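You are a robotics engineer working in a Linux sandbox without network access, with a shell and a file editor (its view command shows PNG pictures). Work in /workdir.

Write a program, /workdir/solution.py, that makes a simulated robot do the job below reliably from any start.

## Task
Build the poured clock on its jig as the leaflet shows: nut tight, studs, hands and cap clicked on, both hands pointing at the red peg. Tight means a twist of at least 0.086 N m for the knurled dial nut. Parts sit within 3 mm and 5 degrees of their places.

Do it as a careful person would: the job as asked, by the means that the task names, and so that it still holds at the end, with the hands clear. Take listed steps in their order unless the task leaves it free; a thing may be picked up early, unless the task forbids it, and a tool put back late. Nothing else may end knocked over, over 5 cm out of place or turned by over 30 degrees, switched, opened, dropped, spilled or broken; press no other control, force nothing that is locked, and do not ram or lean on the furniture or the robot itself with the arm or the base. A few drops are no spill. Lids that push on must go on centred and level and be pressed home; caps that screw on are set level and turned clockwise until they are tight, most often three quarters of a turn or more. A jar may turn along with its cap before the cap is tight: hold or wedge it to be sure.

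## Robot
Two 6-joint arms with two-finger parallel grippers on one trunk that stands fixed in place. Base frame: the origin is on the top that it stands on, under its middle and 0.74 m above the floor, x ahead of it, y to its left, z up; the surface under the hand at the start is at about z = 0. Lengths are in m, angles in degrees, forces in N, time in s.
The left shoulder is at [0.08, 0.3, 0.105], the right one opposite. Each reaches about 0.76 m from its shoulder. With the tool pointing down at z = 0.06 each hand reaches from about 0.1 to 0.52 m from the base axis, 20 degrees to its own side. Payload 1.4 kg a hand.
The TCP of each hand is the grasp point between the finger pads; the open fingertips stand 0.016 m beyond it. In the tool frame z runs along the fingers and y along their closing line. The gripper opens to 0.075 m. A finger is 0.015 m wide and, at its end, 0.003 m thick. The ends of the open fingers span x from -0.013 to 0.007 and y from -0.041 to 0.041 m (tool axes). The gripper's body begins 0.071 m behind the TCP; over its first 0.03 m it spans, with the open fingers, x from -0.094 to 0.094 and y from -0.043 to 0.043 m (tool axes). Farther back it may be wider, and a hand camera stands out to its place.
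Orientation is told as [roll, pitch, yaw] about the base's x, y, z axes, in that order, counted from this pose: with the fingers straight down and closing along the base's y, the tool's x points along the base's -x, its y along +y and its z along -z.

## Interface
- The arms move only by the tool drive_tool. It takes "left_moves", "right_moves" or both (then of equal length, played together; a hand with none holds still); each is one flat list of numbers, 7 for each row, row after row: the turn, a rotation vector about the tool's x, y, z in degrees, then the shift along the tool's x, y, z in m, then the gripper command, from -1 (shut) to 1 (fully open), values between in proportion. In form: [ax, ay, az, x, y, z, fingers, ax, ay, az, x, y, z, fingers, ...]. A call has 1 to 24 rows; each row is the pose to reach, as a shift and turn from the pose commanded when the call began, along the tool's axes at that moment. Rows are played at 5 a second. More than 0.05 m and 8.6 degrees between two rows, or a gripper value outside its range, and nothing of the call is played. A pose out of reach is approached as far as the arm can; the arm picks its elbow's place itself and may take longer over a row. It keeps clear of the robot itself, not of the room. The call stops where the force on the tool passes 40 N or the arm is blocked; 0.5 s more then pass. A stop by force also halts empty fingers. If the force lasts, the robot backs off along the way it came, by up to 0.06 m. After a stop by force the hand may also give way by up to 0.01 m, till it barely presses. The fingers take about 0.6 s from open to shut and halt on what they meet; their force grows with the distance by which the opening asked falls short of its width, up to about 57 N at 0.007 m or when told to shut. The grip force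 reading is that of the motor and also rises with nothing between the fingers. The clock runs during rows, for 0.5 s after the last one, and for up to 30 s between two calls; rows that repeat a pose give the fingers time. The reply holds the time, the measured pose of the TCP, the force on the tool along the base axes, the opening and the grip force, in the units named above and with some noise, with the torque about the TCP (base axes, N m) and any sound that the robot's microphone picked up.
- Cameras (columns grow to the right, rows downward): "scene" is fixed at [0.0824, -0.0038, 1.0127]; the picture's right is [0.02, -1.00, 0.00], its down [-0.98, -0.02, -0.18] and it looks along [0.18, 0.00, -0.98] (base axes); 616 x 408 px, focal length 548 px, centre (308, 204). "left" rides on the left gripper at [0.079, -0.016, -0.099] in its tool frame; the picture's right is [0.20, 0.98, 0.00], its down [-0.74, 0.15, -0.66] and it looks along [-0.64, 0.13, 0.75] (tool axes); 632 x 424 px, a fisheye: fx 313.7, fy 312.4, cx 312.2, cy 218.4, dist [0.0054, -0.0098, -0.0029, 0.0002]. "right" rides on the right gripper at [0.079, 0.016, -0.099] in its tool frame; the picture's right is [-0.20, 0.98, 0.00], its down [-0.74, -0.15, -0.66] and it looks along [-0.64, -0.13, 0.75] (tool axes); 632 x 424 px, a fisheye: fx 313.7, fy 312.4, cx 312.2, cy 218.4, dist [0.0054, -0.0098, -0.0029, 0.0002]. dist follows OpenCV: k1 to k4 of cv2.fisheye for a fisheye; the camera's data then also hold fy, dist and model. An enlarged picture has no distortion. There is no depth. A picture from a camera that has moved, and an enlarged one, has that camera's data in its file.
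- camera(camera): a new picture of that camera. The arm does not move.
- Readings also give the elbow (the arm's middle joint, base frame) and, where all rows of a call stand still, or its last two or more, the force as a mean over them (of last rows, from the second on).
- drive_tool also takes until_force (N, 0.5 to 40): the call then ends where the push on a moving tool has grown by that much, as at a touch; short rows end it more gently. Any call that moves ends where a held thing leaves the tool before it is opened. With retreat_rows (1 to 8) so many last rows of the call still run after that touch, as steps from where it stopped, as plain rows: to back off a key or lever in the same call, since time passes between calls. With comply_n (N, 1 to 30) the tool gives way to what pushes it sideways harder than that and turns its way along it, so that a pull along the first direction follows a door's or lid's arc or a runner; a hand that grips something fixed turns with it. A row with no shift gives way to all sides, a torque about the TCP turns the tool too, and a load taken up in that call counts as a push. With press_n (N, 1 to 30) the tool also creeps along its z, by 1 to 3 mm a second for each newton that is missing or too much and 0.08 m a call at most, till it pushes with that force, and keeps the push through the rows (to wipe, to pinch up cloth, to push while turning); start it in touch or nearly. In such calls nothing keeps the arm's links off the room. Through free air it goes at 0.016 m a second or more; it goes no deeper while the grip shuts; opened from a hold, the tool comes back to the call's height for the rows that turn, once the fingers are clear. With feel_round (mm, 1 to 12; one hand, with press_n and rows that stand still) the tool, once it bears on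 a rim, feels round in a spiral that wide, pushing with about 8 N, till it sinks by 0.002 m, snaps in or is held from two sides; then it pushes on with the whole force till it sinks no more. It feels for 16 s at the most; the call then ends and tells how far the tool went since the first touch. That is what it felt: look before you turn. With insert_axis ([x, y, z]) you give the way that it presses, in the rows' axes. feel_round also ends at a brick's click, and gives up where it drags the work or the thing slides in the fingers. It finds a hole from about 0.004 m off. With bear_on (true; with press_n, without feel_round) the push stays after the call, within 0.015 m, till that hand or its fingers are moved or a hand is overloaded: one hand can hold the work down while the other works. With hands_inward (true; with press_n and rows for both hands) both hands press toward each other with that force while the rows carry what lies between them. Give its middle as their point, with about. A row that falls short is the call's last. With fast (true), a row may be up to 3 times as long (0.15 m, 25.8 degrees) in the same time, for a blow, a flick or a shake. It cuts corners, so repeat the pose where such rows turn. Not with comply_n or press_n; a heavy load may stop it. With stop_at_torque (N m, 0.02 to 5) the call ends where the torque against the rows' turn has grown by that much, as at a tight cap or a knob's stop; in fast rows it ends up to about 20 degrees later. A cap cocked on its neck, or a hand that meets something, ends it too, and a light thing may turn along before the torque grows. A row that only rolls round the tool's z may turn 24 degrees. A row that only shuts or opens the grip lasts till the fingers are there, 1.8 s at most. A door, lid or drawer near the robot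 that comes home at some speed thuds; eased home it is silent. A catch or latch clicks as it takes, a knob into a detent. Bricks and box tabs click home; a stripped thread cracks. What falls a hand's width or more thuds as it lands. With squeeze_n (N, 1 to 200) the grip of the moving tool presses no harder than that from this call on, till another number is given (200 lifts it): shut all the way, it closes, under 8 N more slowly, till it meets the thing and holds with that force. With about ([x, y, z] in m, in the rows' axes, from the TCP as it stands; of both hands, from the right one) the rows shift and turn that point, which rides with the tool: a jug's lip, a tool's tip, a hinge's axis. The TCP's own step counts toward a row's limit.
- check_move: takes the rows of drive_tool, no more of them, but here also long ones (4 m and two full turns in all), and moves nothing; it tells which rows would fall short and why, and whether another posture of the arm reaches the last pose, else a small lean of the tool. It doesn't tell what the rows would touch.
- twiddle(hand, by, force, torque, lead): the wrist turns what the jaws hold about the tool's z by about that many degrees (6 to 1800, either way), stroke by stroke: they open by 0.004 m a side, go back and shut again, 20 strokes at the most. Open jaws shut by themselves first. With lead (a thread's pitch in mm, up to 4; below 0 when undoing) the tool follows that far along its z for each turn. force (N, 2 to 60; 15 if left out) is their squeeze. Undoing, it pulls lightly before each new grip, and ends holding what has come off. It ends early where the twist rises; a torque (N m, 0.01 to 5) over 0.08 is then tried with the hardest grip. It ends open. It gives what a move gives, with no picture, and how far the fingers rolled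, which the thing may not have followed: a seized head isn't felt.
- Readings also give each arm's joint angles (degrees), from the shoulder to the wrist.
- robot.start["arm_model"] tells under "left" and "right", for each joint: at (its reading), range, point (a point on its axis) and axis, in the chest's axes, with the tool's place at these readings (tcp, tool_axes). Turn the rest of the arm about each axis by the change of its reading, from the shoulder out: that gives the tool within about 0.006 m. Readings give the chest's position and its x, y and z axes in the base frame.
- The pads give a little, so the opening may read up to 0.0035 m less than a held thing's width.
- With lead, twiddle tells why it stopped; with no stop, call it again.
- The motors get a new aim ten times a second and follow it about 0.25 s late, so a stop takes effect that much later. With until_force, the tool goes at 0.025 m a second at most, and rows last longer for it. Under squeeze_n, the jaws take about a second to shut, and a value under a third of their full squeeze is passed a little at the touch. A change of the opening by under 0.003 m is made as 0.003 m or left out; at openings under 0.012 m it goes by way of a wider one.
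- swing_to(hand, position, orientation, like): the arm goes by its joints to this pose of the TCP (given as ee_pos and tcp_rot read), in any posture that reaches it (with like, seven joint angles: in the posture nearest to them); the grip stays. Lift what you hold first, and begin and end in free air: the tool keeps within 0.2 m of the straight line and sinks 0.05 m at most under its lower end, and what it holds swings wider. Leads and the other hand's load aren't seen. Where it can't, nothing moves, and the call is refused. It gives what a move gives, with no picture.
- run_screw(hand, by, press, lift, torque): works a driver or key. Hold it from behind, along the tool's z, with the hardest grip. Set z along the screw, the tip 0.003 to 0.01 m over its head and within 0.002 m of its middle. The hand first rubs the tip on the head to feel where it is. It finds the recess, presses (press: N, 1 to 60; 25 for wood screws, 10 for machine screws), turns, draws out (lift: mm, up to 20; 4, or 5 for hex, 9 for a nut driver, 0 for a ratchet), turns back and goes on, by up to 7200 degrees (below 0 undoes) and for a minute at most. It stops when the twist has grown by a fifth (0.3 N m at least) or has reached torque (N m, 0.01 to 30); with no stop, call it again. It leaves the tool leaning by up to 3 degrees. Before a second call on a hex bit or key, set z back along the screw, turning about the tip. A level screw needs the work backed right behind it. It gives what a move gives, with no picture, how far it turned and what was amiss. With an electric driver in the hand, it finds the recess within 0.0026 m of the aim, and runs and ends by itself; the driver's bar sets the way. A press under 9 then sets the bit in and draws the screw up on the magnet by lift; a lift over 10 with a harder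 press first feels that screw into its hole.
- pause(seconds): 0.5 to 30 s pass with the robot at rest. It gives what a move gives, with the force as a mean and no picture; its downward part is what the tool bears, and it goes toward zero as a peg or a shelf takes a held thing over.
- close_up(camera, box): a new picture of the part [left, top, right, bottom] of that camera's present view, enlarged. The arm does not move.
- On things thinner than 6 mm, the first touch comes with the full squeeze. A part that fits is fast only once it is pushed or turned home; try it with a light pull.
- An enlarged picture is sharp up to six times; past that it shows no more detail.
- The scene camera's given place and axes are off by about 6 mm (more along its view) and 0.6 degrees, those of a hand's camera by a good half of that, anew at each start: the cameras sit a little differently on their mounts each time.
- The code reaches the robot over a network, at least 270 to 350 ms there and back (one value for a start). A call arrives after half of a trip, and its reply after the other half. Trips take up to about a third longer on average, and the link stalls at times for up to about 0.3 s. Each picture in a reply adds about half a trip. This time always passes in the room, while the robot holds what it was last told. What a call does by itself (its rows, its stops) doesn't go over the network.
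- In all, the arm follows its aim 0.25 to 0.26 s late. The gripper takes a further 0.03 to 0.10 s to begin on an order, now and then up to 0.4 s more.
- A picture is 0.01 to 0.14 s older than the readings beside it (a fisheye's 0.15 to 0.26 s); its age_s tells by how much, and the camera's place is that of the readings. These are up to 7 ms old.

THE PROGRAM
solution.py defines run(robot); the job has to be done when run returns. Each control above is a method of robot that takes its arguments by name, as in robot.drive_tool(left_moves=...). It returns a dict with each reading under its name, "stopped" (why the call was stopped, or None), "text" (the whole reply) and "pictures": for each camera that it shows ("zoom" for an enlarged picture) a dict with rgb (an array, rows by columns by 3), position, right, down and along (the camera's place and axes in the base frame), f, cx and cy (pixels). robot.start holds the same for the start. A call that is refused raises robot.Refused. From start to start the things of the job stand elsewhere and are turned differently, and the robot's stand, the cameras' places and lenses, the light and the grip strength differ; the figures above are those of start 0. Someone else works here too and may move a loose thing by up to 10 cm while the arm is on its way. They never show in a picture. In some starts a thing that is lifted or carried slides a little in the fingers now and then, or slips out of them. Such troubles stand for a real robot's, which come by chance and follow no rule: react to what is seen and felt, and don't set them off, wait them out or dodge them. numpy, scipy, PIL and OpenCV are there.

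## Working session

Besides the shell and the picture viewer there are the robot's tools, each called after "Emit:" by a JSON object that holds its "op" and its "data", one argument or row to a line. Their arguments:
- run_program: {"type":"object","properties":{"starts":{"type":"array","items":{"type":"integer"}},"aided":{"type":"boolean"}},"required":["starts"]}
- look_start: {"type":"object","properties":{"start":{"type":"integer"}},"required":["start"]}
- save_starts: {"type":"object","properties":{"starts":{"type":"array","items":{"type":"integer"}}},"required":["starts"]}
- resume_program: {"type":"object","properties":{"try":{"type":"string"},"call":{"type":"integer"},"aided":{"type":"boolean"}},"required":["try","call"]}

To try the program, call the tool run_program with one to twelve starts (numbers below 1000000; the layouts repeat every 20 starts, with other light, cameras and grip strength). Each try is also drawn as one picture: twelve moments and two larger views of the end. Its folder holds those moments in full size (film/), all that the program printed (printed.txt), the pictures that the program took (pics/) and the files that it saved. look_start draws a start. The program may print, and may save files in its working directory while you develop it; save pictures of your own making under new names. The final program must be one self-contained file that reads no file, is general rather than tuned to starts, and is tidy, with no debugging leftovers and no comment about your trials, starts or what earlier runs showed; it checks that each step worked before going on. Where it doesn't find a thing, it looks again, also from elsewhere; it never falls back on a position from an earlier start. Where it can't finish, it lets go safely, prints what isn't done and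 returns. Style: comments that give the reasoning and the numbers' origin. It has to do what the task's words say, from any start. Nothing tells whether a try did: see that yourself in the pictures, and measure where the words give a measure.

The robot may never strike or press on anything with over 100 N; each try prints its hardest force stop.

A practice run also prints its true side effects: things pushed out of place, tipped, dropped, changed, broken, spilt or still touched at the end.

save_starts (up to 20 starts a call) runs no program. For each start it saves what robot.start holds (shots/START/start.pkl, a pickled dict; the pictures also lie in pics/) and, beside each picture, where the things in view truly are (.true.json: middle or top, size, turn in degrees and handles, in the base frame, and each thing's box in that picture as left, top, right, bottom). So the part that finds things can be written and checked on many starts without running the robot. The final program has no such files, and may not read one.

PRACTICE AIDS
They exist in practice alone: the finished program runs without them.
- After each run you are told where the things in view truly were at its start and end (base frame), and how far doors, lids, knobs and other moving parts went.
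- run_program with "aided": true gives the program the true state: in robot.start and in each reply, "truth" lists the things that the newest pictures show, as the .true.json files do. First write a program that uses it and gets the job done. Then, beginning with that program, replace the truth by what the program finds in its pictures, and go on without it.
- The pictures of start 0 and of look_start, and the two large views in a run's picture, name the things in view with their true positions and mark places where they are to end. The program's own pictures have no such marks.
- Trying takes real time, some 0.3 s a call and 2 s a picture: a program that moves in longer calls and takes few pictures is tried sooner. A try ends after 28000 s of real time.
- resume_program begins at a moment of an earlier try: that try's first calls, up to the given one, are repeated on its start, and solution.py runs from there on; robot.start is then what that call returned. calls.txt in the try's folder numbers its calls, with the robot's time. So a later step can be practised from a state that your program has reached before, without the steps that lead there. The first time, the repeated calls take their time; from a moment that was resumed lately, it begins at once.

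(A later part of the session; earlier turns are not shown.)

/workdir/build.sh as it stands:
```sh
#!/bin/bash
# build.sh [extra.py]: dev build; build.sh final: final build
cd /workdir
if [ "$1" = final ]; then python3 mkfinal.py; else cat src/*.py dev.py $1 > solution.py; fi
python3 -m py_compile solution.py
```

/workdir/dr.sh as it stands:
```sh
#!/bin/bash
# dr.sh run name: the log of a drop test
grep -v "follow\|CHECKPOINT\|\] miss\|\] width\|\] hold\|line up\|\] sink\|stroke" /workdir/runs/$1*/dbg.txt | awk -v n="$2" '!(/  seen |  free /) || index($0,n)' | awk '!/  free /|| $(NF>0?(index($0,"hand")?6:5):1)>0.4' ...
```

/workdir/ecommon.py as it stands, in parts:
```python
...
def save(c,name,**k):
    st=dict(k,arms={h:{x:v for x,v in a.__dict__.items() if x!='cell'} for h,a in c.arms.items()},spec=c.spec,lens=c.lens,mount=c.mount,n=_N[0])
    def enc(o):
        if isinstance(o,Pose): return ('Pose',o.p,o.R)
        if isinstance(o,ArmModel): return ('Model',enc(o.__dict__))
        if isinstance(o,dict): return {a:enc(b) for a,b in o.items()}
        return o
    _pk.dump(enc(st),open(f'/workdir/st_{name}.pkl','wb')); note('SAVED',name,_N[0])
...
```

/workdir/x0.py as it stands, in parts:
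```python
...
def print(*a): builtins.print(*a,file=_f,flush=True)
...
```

```bash
cd /workdir && W=130 ./dr.sh 073 XX | grep -v "  free\|\] plan.*[0-9])$\|LOST dropped\|\] dial" | awk '!/\] spot/ || $4<0.5' | head -80
```

```text
[483] ===== stud 12
[490] posture stud 0.79 0.73 [ 177.8 -191.8    7. ] 90.00 [2.9 0.5 2.4] 197.49
[491] plan stud inf
[506] set down [-0.5 -0.6 -0.3] [-0.1  0.1  0.5]
[516] posture stud 0.80 0.71 [ 311.6 -159.6   16. ] 90.00 [ 0.2 -0.4 -0.7] 189.65
[546] set down [0.3 0.4 0.4] [-0.3 -0.2 -0.1]
[556] posture stud 0.98 0.82 [ 245.1 -290.4   17.5] 0.00 [ 1.1 -0.4 -2.9] 199.95
[572] DROPPED stud 0 0 1
[652] TRUTH hour stud [0.28, 0.06, 0.046] -63.00 tilt 0
[652] TRUTH hour stud [0.231, -0.01, 0.047] 65.00 tilt 0
[652] TRUTH hour stud [0.349, 0.011, 0.046] -95.00 tilt 0
[652] TRUTH hour stud [0.3, -0.058, 0.046] -93.00 tilt 0
[655] at seat stud 0.86 [-0.9 -0.8  1.4] 0.00
[661] posture stud 0.91 0.79 [229.7  -9.8  44.4] 0.00 [0.7 0.2 0. ] 214.23
[674] DROPPED stud 0 14 1
[754] TRUTH hour stud [0.28, 0.06, 0.046] -63.00 tilt 0
[754] TRUTH hour stud [0.231, 0.005, 0.05] 67.00 tilt 0
[754] TRUTH hour stud [0.349, 0.01, 0.046] -95.00 tilt 0
[754] TRUTH hour stud [0.3, -0.059, 0.046] -94.00 tilt 0
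[757] at seat stud 0.18 [-0.3 -1.   0.1] 0.00
[763] posture stud 0.93 0.75 [229.9   5.5  47.6] 0.00 [-1.3  0.7 -0. ] 215.13
[784] pressed 8.50 [-0.7 -0.5 13.1] [-0.4 -0.2 -1.2] 1
[788] hand off by 0.00 0
[788] ===== hour_hand 14
[806] DROPPED hour hand 0 0 1
[885] TRUTH short hour hand [0.292, -0.018, 0.057] -172.00 tilt 22
[888] at seat hour hand 0.51 [-0.9 -0.3  7.2] 4.06
[895] LOST the hour hand is not where it was seen
[975] TRUTH short hour hand [0.292, -0.018, 0.057] -172.00 tilt 22
[978] at seat hour hand 0.54 [1.  1.4 4.1] 3.05
[985] LOST the hour hand is not where it was seen
[1065] TRUTH short hour hand [0.292, -0.018, 0.057] -172.00 tilt 22
[1068] at seat hour hand 0.50 [-1.2 -0.9  7.5] 4.00
[1081] NOTE slid hour hand 0.71 [ 0.6 -0.3  1.3] [ -1.6 -11.4   7.4]
[1091] blade off by 0.68
[1098] pressed 9.75 [ 1.4  1.3 11.5] [-0.3 -0.9 -1.8] 1
[1106] hand off by 2.04 0
[1106] ===== minute_hand 16
[1124] DROPPED minute hand 0 0 1
[1203] TRUTH long minute hand [0.279, -0.035, 0.045] 20.00 tilt 174
[1206] at seat minute hand 0.35 [-0.1  1.2  7. ] 1.32
[1217] LOST the fingers do not get down to the minute hand
[1297] TRUTH long minute hand [0.279, -0.035, 0.045] 20.00 tilt 174
[1300] at seat minute hand 0.34 [-1.2 -0.   6.4] 0.59
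[1309] LOST the minute hand is not where it was seen
[1389] TRUTH long minute hand [0.279, -0.035, 0.045] 20.00 tilt 174
[1392] at seat minute hand 0.34 [-0.7  0.5  7.6] 1.14
[1405] LOST the fingers do not get down to the minute hand
[1485] TRUTH long minute hand [0.279, -0.035, 0.045] 20.00 tilt 174
[1488] at seat minute hand 0.34 [0.4 0.8 6.8] 1.20
[1497] LOST the minute hand is not where it was seen
[1577] TRUTH long minute hand [0.279, -0.035, 0.045] 20.00 tilt 174
[1580] at seat minute hand 0.35 [0.5 1.  6.8] 1.22
[1589] LOST the minute hand is not where it was seen
[1669] TRUTH long minute hand [0.279, -0.035, 0.045] 20.00 tilt 174
[1672] at seat minute hand 0.34 [0.1 1.  6.4] 0.75
[1681] LOST the minute hand is not where it was seen
[1761] TRUTH long minute hand [0.279, -0.035, 0.045] 20.00 tilt 174
[1764] at seat minute hand 0.35 [-1.6 -0.5  7. ] 0.48
[1773] LOST the minute hand is not where it was seen
[1853] TRUTH long minute hand [0.279, -0.035, 0.045] 20.00 tilt 174
[1856] at seat minute hand 0.34 [0.4 0.3 7.3] 1.19
[1865] LOST the minute hand is not where it was seen
[1945] TRUTH long minute hand [0.279, -0.035, 0.045] 20.00 tilt 174
[1948] at seat minute hand 0.35 [-0.8 -0.4  6.3] 0.74
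[1957] LOST the minute hand is not where it was seen
[1957] FAILED  spot
    raise Lost(f"the {thing.kind.name} is not where it was seen")
<run_path>.Lost: the minute hand is not where it was seen

[1957] TROUBLE the minute hand is not where it was seen
```

```bash
cd /workdir && for d in runs/*/; do f=$d/dbg.txt; [ -f $f ] || continue; grep -q DROPPED $f && continue; grep "not in the fingers" $f | sed "s|^|$(basename $d) |"; done | awk '{print $1,$2,$5,$6}' | sort -u -k1,2 | awk '{printf "%s; ", $0}'; echo; echo whole runs: $(grep -l "===== movement 0" runs/*/dbg.txt | wc -l) complete: $(grep -l "===== movement 0" runs/*/dbg.txt | xargs grep -l "===== cap" | wc -l); grep -h "TRUTH.* hand" runs/0[4-7]*/dbg.txt | grep -v "0.373, -0.324\|0.391, -0.27" | cut -d' ' -f3- | sort -u | head -30
```

```text
029_start7 [115] washer is; 029_start9 [608] stud is; 033_start4 [388] stud is; 033_start7 [334] stud is; 035_start16 [360] stud is; 035_start4 [356] stud is; 035_start4 [757] stud is; 039_start33 [388] stud is; 044_start42 [420] stud is; 044_start42 [516] stud is; 044_start42 [612] stud is; 044_start42 [708] stud is; 044_start42 [804] stud is; 045_start61 [96] movement is; 
whole runs: 41 complete: 28
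long minute hand [0.279, -0.035, 0.045] 20.00 tilt 174
short hour hand [0.292, -0.018, 0.057] -172.00 tilt 22
```

```bash
cd /workdir && cp -r src src_bak_074 && ./build.sh final && wc -l solution.py && awk 'length>125' solution.py | wc -l && grep -n "note(\|open(\|pickle\|truth\|debug\|TODO\|trial\|earlier run\|start [0-9]" solution.py | head; grep -n "print(" solution.py; python3 -m pyflakes solution.py 2>/dev/null | head; sed -n 1,40p solution.py
```

```text
never used: [] 2254 lines
2253 solution.py
0
2246:        print("The clock is built.")
2248:        print(f"Stopped: {trouble}. Not done: {'; '.join(step[0] for step in steps)}.")
"""Builds the poured clock on its jig.

1. Both hand cameras survey the table. The same pictures calibrate the arms, whose readings are some degrees off,
   and show where the jig and the parts lie.
2. Each part is examined in close-ups, turned upright if it has tumbled, and gripped.
3. It is lined up with its seat in a picture that shows both, lowered past the rims by feel, and laid, screwed or
   pressed home. Heights, the snap, the twist and a last look tell whether that has worked.
4. A stage that goes wrong is begun again, after a new survey if something is lost.

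Poses are true ones in the base frame, in metres and degrees, unless mm are stated.
"""
import contextlib
import functools
import itertools
import re

import cv2
import numpy as np
from scipy.spatial.transform import Rotation

MM = 0.001
UP = np.array([0.0, 0.0, 1.0])
HANDS = ("right", "left")


class Trouble(Exception):
    """A step that cannot be finished."""


class Lost(Trouble):
    """A thing is not where it should be, or has left the fingers."""


class Stuck(Trouble):
    """A move does not work out, though it may from another grip."""


FAILURES = Trouble, ValueError, cv2.error  # the last two come from a picture or a fit that holds nothing of use
```

Emit:
{"op": "run_program", "data": {
  "starts": [77,78,79,80,81,82]
}}

```text
start 77: the program ran to its end; ended at 1467 s after 566 calls; force stops 0; side effects: none; picture: runs/074_start77/film.png
truly, at the start (base frame, m): clock jig middle [0.312, -0.003, 0.023], turned -90.0 degrees; clock movement middle [0.365, -0.417, 0.032], turned -113.0 degrees; rubber washer middle [0.307, -0.253, 0.018], turned -90.0 degrees; poured clock face middle [0.283, 0.213, 0.034], turned -97.0 degrees; knurled dial nut middle [0.273, -0.324, 0.013], turned -132.0 degrees; hour stud middle [0.247, -0.158, 0.02], turned -90.0 degrees; hour stud middle [0.247, -0.2, 0.02], turned -90.0 degrees; hour stud middle [0.247, -0.242, 0.02], turned -90.0 degrees; hour stud middle [0.247, -0.284, 0.02], turned -90.0 degrees; short hour hand middle [0.391, -0.253, 0.02], turned -90.0 degrees; long minute hand middle [0.377, -0.308, 0.02], turned -90.0 degrees; centre cap middle [0.272, -0.405, 0.005], turned 56.0 degrees; clock parts board middle [0.327, -0.253, 0.011], turned -90.0 degrees; clock face board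 middle [0.283, 0.213, 0.016], turned -97.0 degrees; purple t-shirt middle [0.568, 0.397, 0.035], its own corners (two of the hem, then the upper outer ends) [[0.649, 0.392, 0.002], [0.573, 0.374, 0.001], [0.552, 0.495, 0.001], [0.629, 0.324, 0.003]], the middle of its top edge [0.476, 0.45, 0.002], 17% lying open; pair of blue shorts middle [0.583, -0.434, 0.034], its own corners (two of the hem, then the upper outer ends) [[0.629, -0.444, 0.001], [0.62, -0.315, 0.001], [0.516, -0.316, 0.006], [0.49, -0.464, 0.002]], the middle of its top edge [0.563, -0.358, 0.001], 18% lying open
truly, at the end (base frame, m): clock jig middle [0.312, -0.003, 0.023], turned -90.0 degrees; poured clock face middle [0.312, -0.003, 0.04], turned -91.0 degrees; knurled dial nut middle [0.312, -0.003, 0.047], turned -120.0 degrees; hour stud middle [0.311, -0.063, 0.046], turned -76.0 degrees; hour stud middle [0.252, -0.002, 0.046], turned -59.0 degrees; hour stud middle [0.313, 0.057, 0.046], turned -94.0 degrees; hour stud middle [0.372, -0.004, 0.046], turned -16.0 degrees; short hour hand middle [0.331, -0.003, 0.056], turned -90.0 degrees; long minute hand middle [0.342, -0.004, 0.064], turned -92.0 degrees; centre cap middle [0.312, -0.003, 0.073], turned 157.0 degrees; clock parts board middle [0.327, -0.253, 0.011], turned -90.0 degrees; clock face board middle [0.283, 0.213, 0.016], turned -97.0 degrees; purple t-shirt middle [0.568, 0.397, 0.035], its own corners (two of the hem, then the upper outer ends) [[0.649, 0.392, 0.002], [0.573, 0.374, 0.001], [0.552, 0.495, 0.001], [0.629, 0.324, 0.003]], the middle of its top edge [0.476, 0.45, 0.002], 17% lying open; pair of blue shorts middle [0.583, -0.434, 0.034], its own corners (two of the hem, then the upper outer ends) [[0.629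, -0.444, 0.001], [0.62, -0.315, 0.001], [0.516, -0.316, 0.006], [0.49, -0.464, 0.002]], the middle of its top edge [0.563, -0.358, 0.001], 18% lying open
The clock is built.

start 78: the program ran to its end; ended at 1653 s after 663 calls; force stops 0; side effects: none; picture: runs/074_start78/film.png
truly, at the start (base frame, m): clock jig middle [0.325, 0.024, 0.023], turned 93.0 degrees; clock movement middle [0.341, -0.175, 0.036], turned 22.0 degrees; rubber washer middle [0.309, -0.247, 0.018], turned -87.0 degrees; poured clock face middle [0.296, 0.265, 0.034], turned -76.0 degrees; knurled dial nut middle [0.244, -0.32, 0.013], turned 55.0 degrees; hour stud middle [0.244, -0.156, 0.02], turned -87.0 degrees; hour stud middle [0.272, -0.191, 0.016], turned 68.0 degrees; hour stud middle [0.249, -0.24, 0.02], turned -87.0 degrees; hour stud middle [0.251, -0.281, 0.02], turned -87.0 degrees; short hour hand middle [0.393, -0.242, 0.02], turned -87.0 degrees; long minute hand middle [0.382, -0.298, 0.02], turned -87.0 degrees; centre cap middle [0.319, -0.397, 0.005], turned 93.0 degrees; clock parts board middle [0.329, -0.246, 0.011], turned -87.0 degrees; clock face board middle [0.296, 0.265, 0.016], turned -76.0 degrees; purple t-shirt middle [0.568, 0.397, 0.035], its own corners (two of the hem, then the upper outer ends) [[0.649, 0.392, 0.002], [0.573, 0.374, 0.001], [0.552, 0.495, 0.001], [0.629, 0.324, 0.003]], the middle of its top edge [0.476, 0.45, 0.002], 17% lying open; pair of blue shorts middle [0.583, -0.434, 0.034], its own corners (two of the hem, then the upper outer ends) [[0.629, -0.444, 0.001], [0.62, -0.315, 0.001], [0.516, -0.316, 0.006], [0.49, -0.464, 0.002]], the middle of its top edge [0.563, -0.358, 0.001], 18% lying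 open
truly, at the end (base frame, m): clock jig middle [0.325, 0.024, 0.023], turned 93.0 degrees; clock movement middle [0.324, 0.025, 0.045], turned 93.0 degrees; poured clock face middle [0.324, 0.024, 0.04], turned 94.0 degrees; knurled dial nut middle [0.324, 0.025, 0.047], turned 119.0 degrees; hour stud middle [0.384, 0.029, 0.046], turned -87.0 degrees; hour stud middle [0.32, 0.084, 0.046], turned 94.0 degrees; hour stud middle [0.329, -0.036, 0.046], turned -24.0 degrees; hour stud middle [0.265, 0.02, 0.046], turned 5.0 degrees; short hour hand middle [0.305, 0.024, 0.056], turned 93.0 degrees; long minute hand middle [0.294, 0.022, 0.064], turned 94.0 degrees; centre cap middle [0.324, 0.025, 0.073], turned -143.0 degrees; clock face board middle [0.296, 0.265, 0.016], turned -76.0 degrees; clock parts board middle [0.329, -0.246, 0.011], turned -87.0 degrees; purple t-shirt middle [0.568, 0.397, 0.035], its own corners (two of the hem, then the upper outer ends) [[0.649, 0.392, 0.002], [0.573, 0.374, 0.001], [0.552, 0.495, 0.001], [0.629, 0.324, 0.003]], the middle of its top edge [0.476, 0.45, 0.002], 17% lying open; pair of blue shorts middle [0.583, -0.434, 0.034], its own corners (two of the hem, then the upper outer ends) [[0.629, -0.444, 0.001], [0.62, -0.315, 0.001], [0.516, -0.316, 0.006], [0.49, -0.464, 0.002]], the middle of its top edge [0.563, -0.358, 0.001], 18% lying open
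The clock is built.

start 79: the program ran to its end; ended at 1487 s after 570 calls; force stops 0; side effects: none; picture: runs/074_start79/film.png
truly, at the start (base frame, m): clock jig middle [0.312, 0.047, 0.023], turned -90.0 degrees; clock movement middle [0.357, -0.121, 0.036], turned -90.0 degrees; rubber washer middle [0.307, -0.203, 0.018], turned -90.0 degrees; poured clock face middle [0.293, 0.273, 0.034], turned -79.0 degrees; knurled dial nut middle [0.229, -0.302, 0.013], turned 52.0 degrees; hour stud middle [0.275, -0.103, 0.016], turned 167.0 degrees; hour stud middle [0.247, -0.15, 0.02], turned -90.0 degrees; hour stud middle [0.247, -0.192, 0.02], turned -90.0 degrees; hour stud middle [0.247, -0.234, 0.02], turned -90.0 degrees; short hour hand middle [0.391, -0.203, 0.02], turned -90.0 degrees; long minute hand middle [0.377, -0.258, 0.02], turned -90.0 degrees; centre cap middle [0.315, -0.259, 0.014], turned 71.0 degrees; clock face board middle [0.293, 0.273, 0.016], turned -79.0 degrees; clock parts board middle [0.327, -0.203, 0.011], turned -90.0 degrees; pair of blue shorts middle [0.583, -0.384, 0.034], its own corners (two of the hem, then the upper outer ends) [[0.629, -0.394, 0.001], [0.62, -0.265, 0.001], [0.516, -0.266, 0.006], [0.49, -0.414, 0.002]], the middle of its top edge [0.563, -0.308, 0.001], 18% lying open; purple t-shirt middle [0.568, 0.447, 0.035], its own corners (two of the hem, then the upper outer ends) [[0.649, 0.442, 0.002], [0.573, 0.424, 0.001], [0.552, 0.545, 0.001], [0.629, 0.374, 0.003]], the middle of its top edge [0.476, 0.5, 0.002], 17% lying open
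truly, at the end (base frame, m): clock jig middle [0.312, 0.047, 0.023], turned -90.0 degrees; clock movement middle [0.312, 0.047, 0.045], turned -1.0 degrees; rubber washer middle [0.312, 0.047, 0.036], turned -72.0 degrees; poured clock face middle [0.312, 0.047, 0.04], turned -90.0 degrees; knurled dial nut middle [0.312, 0.047, 0.047], turned 26.0 degrees; hour stud middle [0.312, -0.013, 0.046], turned -161.0 degrees; hour stud middle [0.252, 0.047, 0.046], turned -75.0 degrees; hour stud middle [0.313, 0.107, 0.046], turned -60.0 degrees; hour stud middle [0.372, 0.047, 0.046], turned -92.0 degrees; short hour hand middle [0.331, 0.046, 0.056], turned -90.0 degrees; long minute hand middle [0.342, 0.046, 0.064], turned -91.0 degrees; centre cap middle [0.312, 0.047, 0.073], turned 102.0 degrees; clock face board middle [0.293, 0.273, 0.016], turned -79.0 degrees; clock parts board middle [0.327, -0.203, 0.011], turned -90.0 degrees; purple t-shirt middle [0.568, 0.447, 0.035], its own corners (two of the hem, then the upper outer ends) [[0.649, 0.442, 0.002], [0.573, 0.424, 0.001], [0.552, 0.545, 0.001], [0.629, 0.374, 0.003]], the middle of its top edge [0.476, 0.5, 0.002], 17% lying open; pair of blue shorts middle [0.583, -0.384, 0.034], its own corners (two of the hem, then the upper outer ends) [[0.629, -0.394, 0.001], [0.62, -0.265, 0.001], [0.516, -0.266, 0.006], [0.49, -0.414, 0.002]], the middle of its top edge [0.563, -0.308, 0.001], 18% lying open
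The clock is built.

start 80: the program ran to its end; ended at 1547 s after 611 calls; force stops 0; side effects: none; picture: runs/074_start80/film.png
truly, at the start (base frame, m): clock jig middle [0.312, -0.003, 0.023], turned -90.0 degrees; clock movement middle [0.385, -0.183, 0.036], turned -146.0 degrees; rubber washer middle [0.308, -0.25, 0.018], turned -89.0 degrees; poured clock face middle [0.302, 0.239, 0.034], turned -92.0 degrees; knurled dial nut middle [0.255, -0.336, 0.013], turned -89.0 degrees; hour stud middle [0.247, -0.156, 0.02], turned -89.0 degrees; hour stud middle [0.247, -0.198, 0.02], turned -89.0 degrees; hour stud middle [0.248, -0.24, 0.02], turned -89.0 degrees; hour stud middle [0.275, -0.307, 0.016], turned -120.0 degrees; short hour hand middle [0.392, -0.248, 0.02], turned -89.0 degrees; long minute hand middle [0.379, -0.303, 0.02], turned -89.0 degrees; centre cap middle [0.346, -0.339, 0.014], turned 39.0 degrees; clock parts board middle [0.328, -0.249, 0.011], turned -89.0 degrees; clock face board middle [0.302, 0.239, 0.016], turned -92.0 degrees; purple t-shirt middle [0.568, 0.397, 0.035], its own corners (two of the hem, then the upper outer ends) [[0.649, 0.392, 0.002], [0.573, 0.374, 0.001], [0.552, 0.495, 0.001], [0.629, 0.324, 0.003]], the middle of its top edge [0.476, 0.45, 0.002], 17% lying open; pair of blue shorts middle [0.583, -0.434, 0.034], its own corners (two of the hem, then the upper outer ends) [[0.629, -0.444, 0.001], [0.62, -0.315, 0.001], [0.516, -0.316, 0.006], [0.49, -0.464, 0.002]], the middle of its top edge [0.563, -0.358, 0.001], 18% lying open
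truly, at the end (base frame, m): clock jig middle [0.312, -0.003, 0.023], turned -90.0 degrees; clock movement middle [0.313, -0.004, 0.045], turned -90.0 degrees; poured clock face middle [0.313, -0.003, 0.04], turned -91.0 degrees; knurled dial nut middle [0.313, -0.004, 0.047], turned -28.0 degrees; hour stud middle [0.253, -0.002, 0.046], turned -74.0 degrees; hour stud middle [0.313, 0.057, 0.046], turned -74.0 degrees; hour stud middle [0.372, -0.004, 0.046], turned -29.0 degrees; hour stud middle [0.312, -0.063, 0.046], turned -157.0 degrees; short hour hand middle [0.332, -0.004, 0.056], turned -92.0 degrees; long minute hand middle [0.343, -0.004, 0.064], turned -90.0 degrees; centre cap middle [0.313, -0.004, 0.073], turned 84.0 degrees; clock face board middle [0.302, 0.239, 0.016], turned -92.0 degrees; clock parts board middle [0.328, -0.249, 0.011], turned -89.0 degrees; purple t-shirt middle [0.568, 0.397, 0.035], its own corners (two of the hem, then the upper outer ends) [[0.649, 0.392, 0.002], [0.573, 0.374, 0.001], [0.552, 0.495, 0.001], [0.629, 0.324, 0.003]], the middle of its top edge [0.476, 0.45, 0.002], 17% lying open; pair of blue shorts middle [0.583, -0.434, 0.034], its own corners (two of the hem, then the upper outer ends) [[0.629, -0.444, 0.001], [0.62, -0.315, 0.001], [0.516, -0.316, 0.006], [0.49, -0.464, 0.002]], the middle of its top edge [0.563, -0.358, 0.001], 18% lying open
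The clock is built.

start 81: the program ran to its end; ended at 2716 s after 1092 calls; force stops 0; side effects: none; picture: runs/074_start81/film.png
truly, at the start (base frame, m): clock jig middle [0.312, -0.053, 0.023], turned -90.0 degrees; clock movement middle [0.323, -0.222, 0.036], turned -113.0 degrees; rubber washer middle [0.307, -0.303, 0.018], turned -90.0 degrees; poured clock face middle [0.328, 0.25, 0.034], turned -108.0 degrees; knurled dial nut middle [0.249, -0.406, 0.013], turned 7.0 degrees; hour stud middle [0.247, -0.208, 0.02], turned -90.0 degrees; hour stud middle [0.247, -0.25, 0.02], turned -90.0 degrees; hour stud middle [0.152, -0.271, 0.007], turned 89.0 degrees; hour stud middle [0.27, -0.341, 0.016], turned 59.0 degrees; short hour hand middle [0.391, -0.303, 0.02], turned -90.0 degrees; long minute hand middle [0.377, -0.358, 0.02], turned -90.0 degrees; centre cap middle [0.27, -0.443, 0.005], turned -121.0 degrees; clock parts board middle [0.327, -0.303, 0.011], turned -90.0 degrees; clock face board middle [0.328, 0.25, 0.016], turned -108.0 degrees; purple t-shirt middle [0.568, 0.347, 0.035], its own corners (two of the hem, then the upper outer ends) [[0.649, 0.342, 0.002], [0.573, 0.324, 0.001], [0.552, 0.445, 0.001], [0.629, 0.274, 0.003]], the middle of its top edge [0.476, 0.4, 0.002], 17% lying open; pair of blue shorts middle [0.583, -0.484, 0.034], its own corners (two of the hem, then the upper outer ends) [[0.629, -0.494, 0.001], [0.62, -0.365, 0.001], [0.516, -0.366, 0.006], [0.49, -0.514, 0.002]], the middle of its top edge [0.563, -0.408, 0.001], 18% lying open
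truly, at the end (base frame, m): clock jig middle [0.312, -0.053, 0.023], turned -90.0 degrees; clock movement middle [0.313, -0.053, 0.045], turned 0.0 degrees; poured clock face middle [0.312, -0.053, 0.04], turned -90.0 degrees; knurled dial nut middle [0.313, -0.053, 0.047], turned 66.0 degrees; hour stud middle [0.312, 0.007, 0.046], turned -73.0 degrees; hour stud middle [0.372, -0.053, 0.046], turned -43.0 degrees; hour stud middle [0.312, -0.113, 0.046], turned 144.0 degrees; hour stud middle [0.252, -0.053, 0.046], turned 108.0 degrees; short hour hand middle [0.332, -0.053, 0.056], turned -91.0 degrees; long minute hand middle [0.343, -0.053, 0.064], turned -90.0 degrees; centre cap middle [0.313, -0.053, 0.073], turned 13.0 degrees; clock parts board middle [0.327, -0.303, 0.011], turned -90.0 degrees; clock face board middle [0.328, 0.25, 0.016], turned -108.0 degrees; purple t-shirt middle [0.568, 0.347, 0.035], its own corners (two of the hem, then the upper outer ends) [[0.649, 0.342, 0.002], [0.573, 0.324, 0.001], [0.552, 0.445, 0.001], [0.629, 0.274, 0.003]], the middle of its top edge [0.476, 0.4, 0.002], 17% lying open; pair of blue shorts middle [0.583, -0.484, 0.034], its own corners (two of the hem, then the upper outer ends) [[0.629, -0.494, 0.001], [0.62, -0.365, 0.001], [0.516, -0.366, 0.006], [0.49, -0.514, 0.002]], the middle of its top edge [0.563, -0.408, 0.001], 18% lying open
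The clock is built.

start 82: the program ran to its end; ended at 1839 s after 709 calls; force stops 0; side effects: none; picture: runs/074_start82/film.png
truly, at the start (base frame, m): clock jig middle [0.327, -0.029, 0.023], turned 94.0 degrees; clock movement middle [0.357, -0.171, 0.036], turned -90.0 degrees; rubber washer middle [0.307, -0.253, 0.018], turned -90.0 degrees; poured clock face middle [0.316, 0.258, 0.034], turned -109.0 degrees; knurled dial nut middle [0.234, -0.344, 0.013], turned -153.0 degrees; hour stud middle [0.287, -0.175, 0.016], turned 162.0 degrees; hour stud middle [0.247, -0.2, 0.02], turned -90.0 degrees; hour stud middle [0.269, -0.281, 0.016], turned -32.0 degrees; hour stud middle [0.244, -0.314, 0.016], turned 6.0 degrees; short hour hand middle [0.391, -0.253, 0.02], turned -90.0 degrees; long minute hand middle [0.377, -0.308, 0.02], turned -90.0 degrees; centre cap middle [0.329, -0.409, 0.005], turned -14.0 degrees; clock parts board middle [0.327, -0.253, 0.011], turned -90.0 degrees; clock face board middle [0.316, 0.258, 0.016], turned -109.0 degrees; purple t-shirt middle [0.568, 0.397, 0.035], its own corners (two of the hem, then the upper outer ends) [[0.649, 0.392, 0.002], [0.573, 0.374, 0.001], [0.552, 0.495, 0.001], [0.629, 0.324, 0.003]], the middle of its top edge [0.476, 0.45, 0.002], 17% lying open; pair of blue shorts middle [0.583, -0.434, 0.034], its own corners (two of the hem, then the upper outer ends) [[0.629, -0.444, 0.001], [0.62, -0.315, 0.001], [0.516, -0.316, 0.006], [0.49, -0.464, 0.002]], the middle of its top edge [0.563, -0.358, 0.001], 18% lying open
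truly, at the end (base frame, m): clock jig middle [0.327, -0.029, 0.023], turned 93.0 degrees; poured clock face middle [0.327, -0.028, 0.04], turned 94.0 degrees; knurled dial nut middle [0.327, -0.028, 0.047], turned -164.0 degrees; hour stud middle [0.387, -0.023, 0.046], turned 160.0 degrees; hour stud middle [0.332, -0.087, 0.046], turned -90.0 degrees; hour stud middle [0.267, -0.032, 0.046], turned 16.0 degrees; hour stud middle [0.322, 0.032, 0.046], turned -165.0 degrees; short hour hand middle [0.308, -0.029, 0.056], turned 93.0 degrees; long minute hand middle [0.297, -0.031, 0.064], turned 95.0 degrees; centre cap middle [0.327, -0.028, 0.073], turned 51.0 degrees; clock face board middle [0.316, 0.258, 0.016], turned -109.0 degrees; clock parts board middle [0.327, -0.253, 0.011], turned -90.0 degrees; purple t-shirt middle [0.568, 0.397, 0.035], its own corners (two of the hem, then the upper outer ends) [[0.649, 0.392, 0.002], [0.573, 0.374, 0.001], [0.552, 0.495, 0.001], [0.629, 0.324, 0.003]], the middle of its top edge [0.476, 0.45, 0.002], 17% lying open; pair of blue shorts middle [0.583, -0.434, 0.034], its own corners (two of the hem, then the upper outer ends) [[0.629, -0.444, 0.001], [0.62, -0.315, 0.001], [0.516, -0.316, 0.006], [0.49, -0.464, 0.002]], the middle of its top edge [0.563, -0.358, 0.001], 18% lying open
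The clock is built.
```

View /workdir/runs/074_start81/film.png

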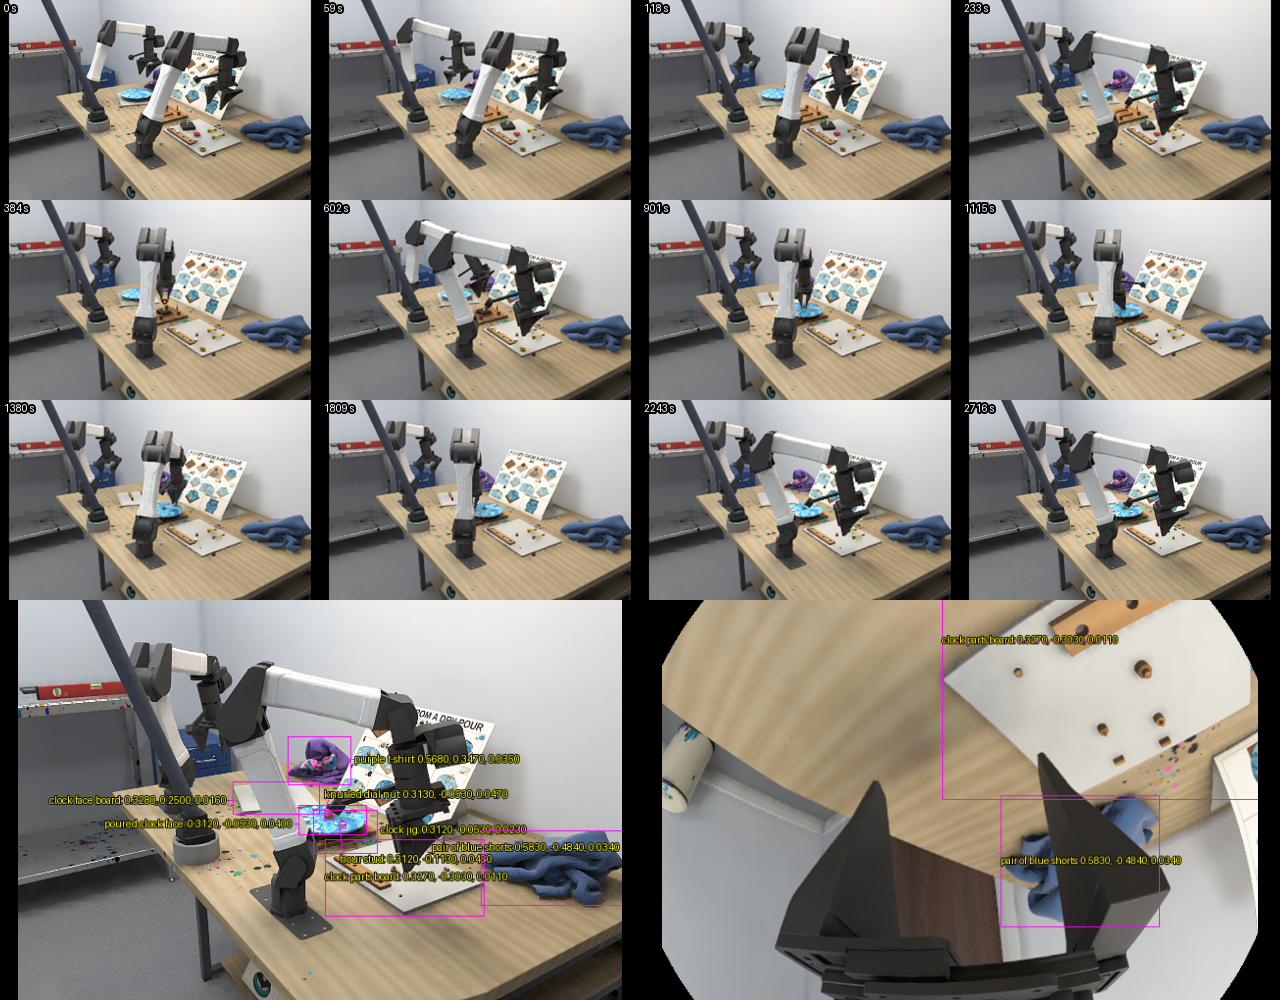

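```bash
cd /workdir && cp solution.py solution_074.py && for s in 77 78 79 80 81 82; do echo -n "$s cameras: "; grep -c " camera" runs/074_start$s/calls.txt; done; awk '/ camera/{if($1-p>12)printf "survey at call %s (%s s); ",$1,$2; p=$1}' runs/074_start81/calls.txt; echo; ls runs/074_start81; head -3 runs/074_start81/calls.txt
```

```text
77 cameras: 26
78 cameras: 26
79 cameras: 26
80 cameras: 26
81 cameras: 78
82 cameras: 52
survey at call 148 (416.6 s); survey at call 791 (2014.0 s); 
calls.txt
film
film.png
pics
printed.txt
solution.py
1 5.5 s drive_tool
2 5.9 s camera
3 11.8 s drive_tool
```

```bash
cd /workdir && cat > resurvey.py <<'EOF'
import sys,glob,os
from PIL import Image,ImageDraw
rows=[]
for run in sys.argv[1:]:
    calls=[l.split() for l in open(f'runs/{run}/calls.txt')]
    pics=sorted(glob.glob(f'runs/{run}/pics/*.png'),key=lambda f:int(os.path.basename(f).split('_')[0]))
    pics=[f for f in pics if int(os.path.basename(f).split('_')[0])>0]
    taken=[c for c in calls if c[3] in('camera','close_up')]
    print(run,len(pics),len(taken))
    for i,c in enumerate(taken):
        if c[3]=='camera' and i and taken[i-1][3]=='close_up':
            print('  survey at',c[0],'before:',' '.join(k[3][:2] for k in calls[int(taken[i-4][0])-1:int(c[0])]))
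            rows.append((run[-2:],[(taken[j][0],pics[j]) for j in range(i-4,i)]))
W=Image.new('RGB',(1120,280*max(len(rows),1)))
for r,(s,fs) in enumerate(rows):
    for k,(n,f) in enumerate(fs):
        im=Image.open(f).convert('RGB').resize((280,280)); ImageDraw.Draw(im).text((3,3),f'{s}:{n}',fill='yellow'); W.paste(im,(k*280,r*280))
W.save('v/a.png')
EOF
python3 resurvey.py 074_start81 074_start82
```

```text
074_start81 223 223
  survey at 148 before: cl dr dr dr cl dr cl dr cl dr dr dr ch dr dr dr dr dr ca
  survey at 791 before: cl ch dr cl ch dr cl ch dr cl dr dr dr ca
074_start82 158 158
  survey at 588 before: cl ch dr cl ch dr cl ch dr cl dr dr dr dr ca
```

View /workdir/v/a.png

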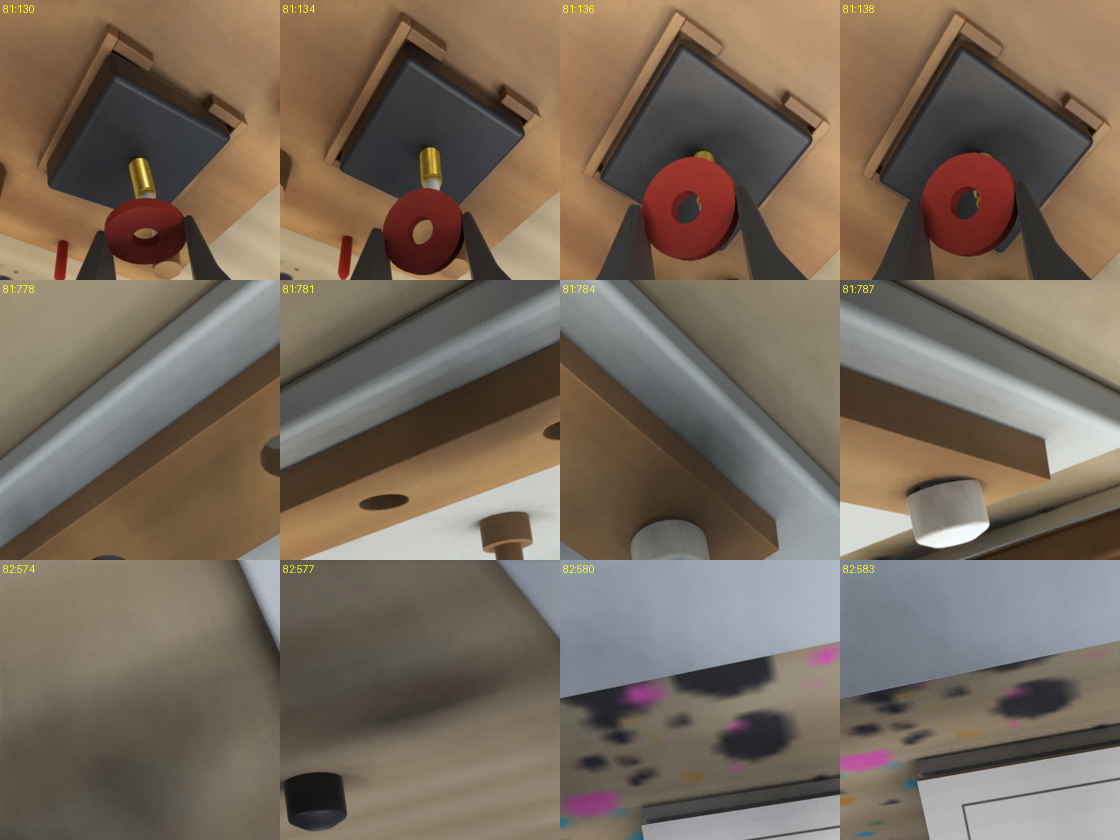

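```bash
cd /workdir && python3 - <<'EOF'
import glob,os
from PIL import Image,ImageDraw
W=Image.new('RGB',(1280,640)); r=0
for run,lo,hi in (('074_start81',690,776),('074_start82',540,573)):
    calls=[l.split() for l in open(f'runs/{run}/calls.txt')]
    pics=sorted(glob.glob(f'runs/{run}/pics/*.png'),key=lambda f:int(os.path.basename(f).split('_')[0])); pics=[f for f in pics if int(os.path.basename(f).split('_')[0])>0]
    taken=[c for c in calls if c[3] in('camera','close_up')]
    sel=[(c[0],p) for c,p in zip(taken,pics) if lo<=int(c[0])<=hi][-(24 if r==0 else 8):]
    for k,(n,f) in enumerate(sel):
        im=Image.open(f).convert('RGB').resize((160,160)); ImageDraw.Draw(im).text((3,3),f'{run[-2:]}:{n}',fill='yellow'); W.paste(im,(k%8*160,(r+k//8)*160))
    r=3
W.save('v/a.png')
EOF
```

```text
(no output)
```

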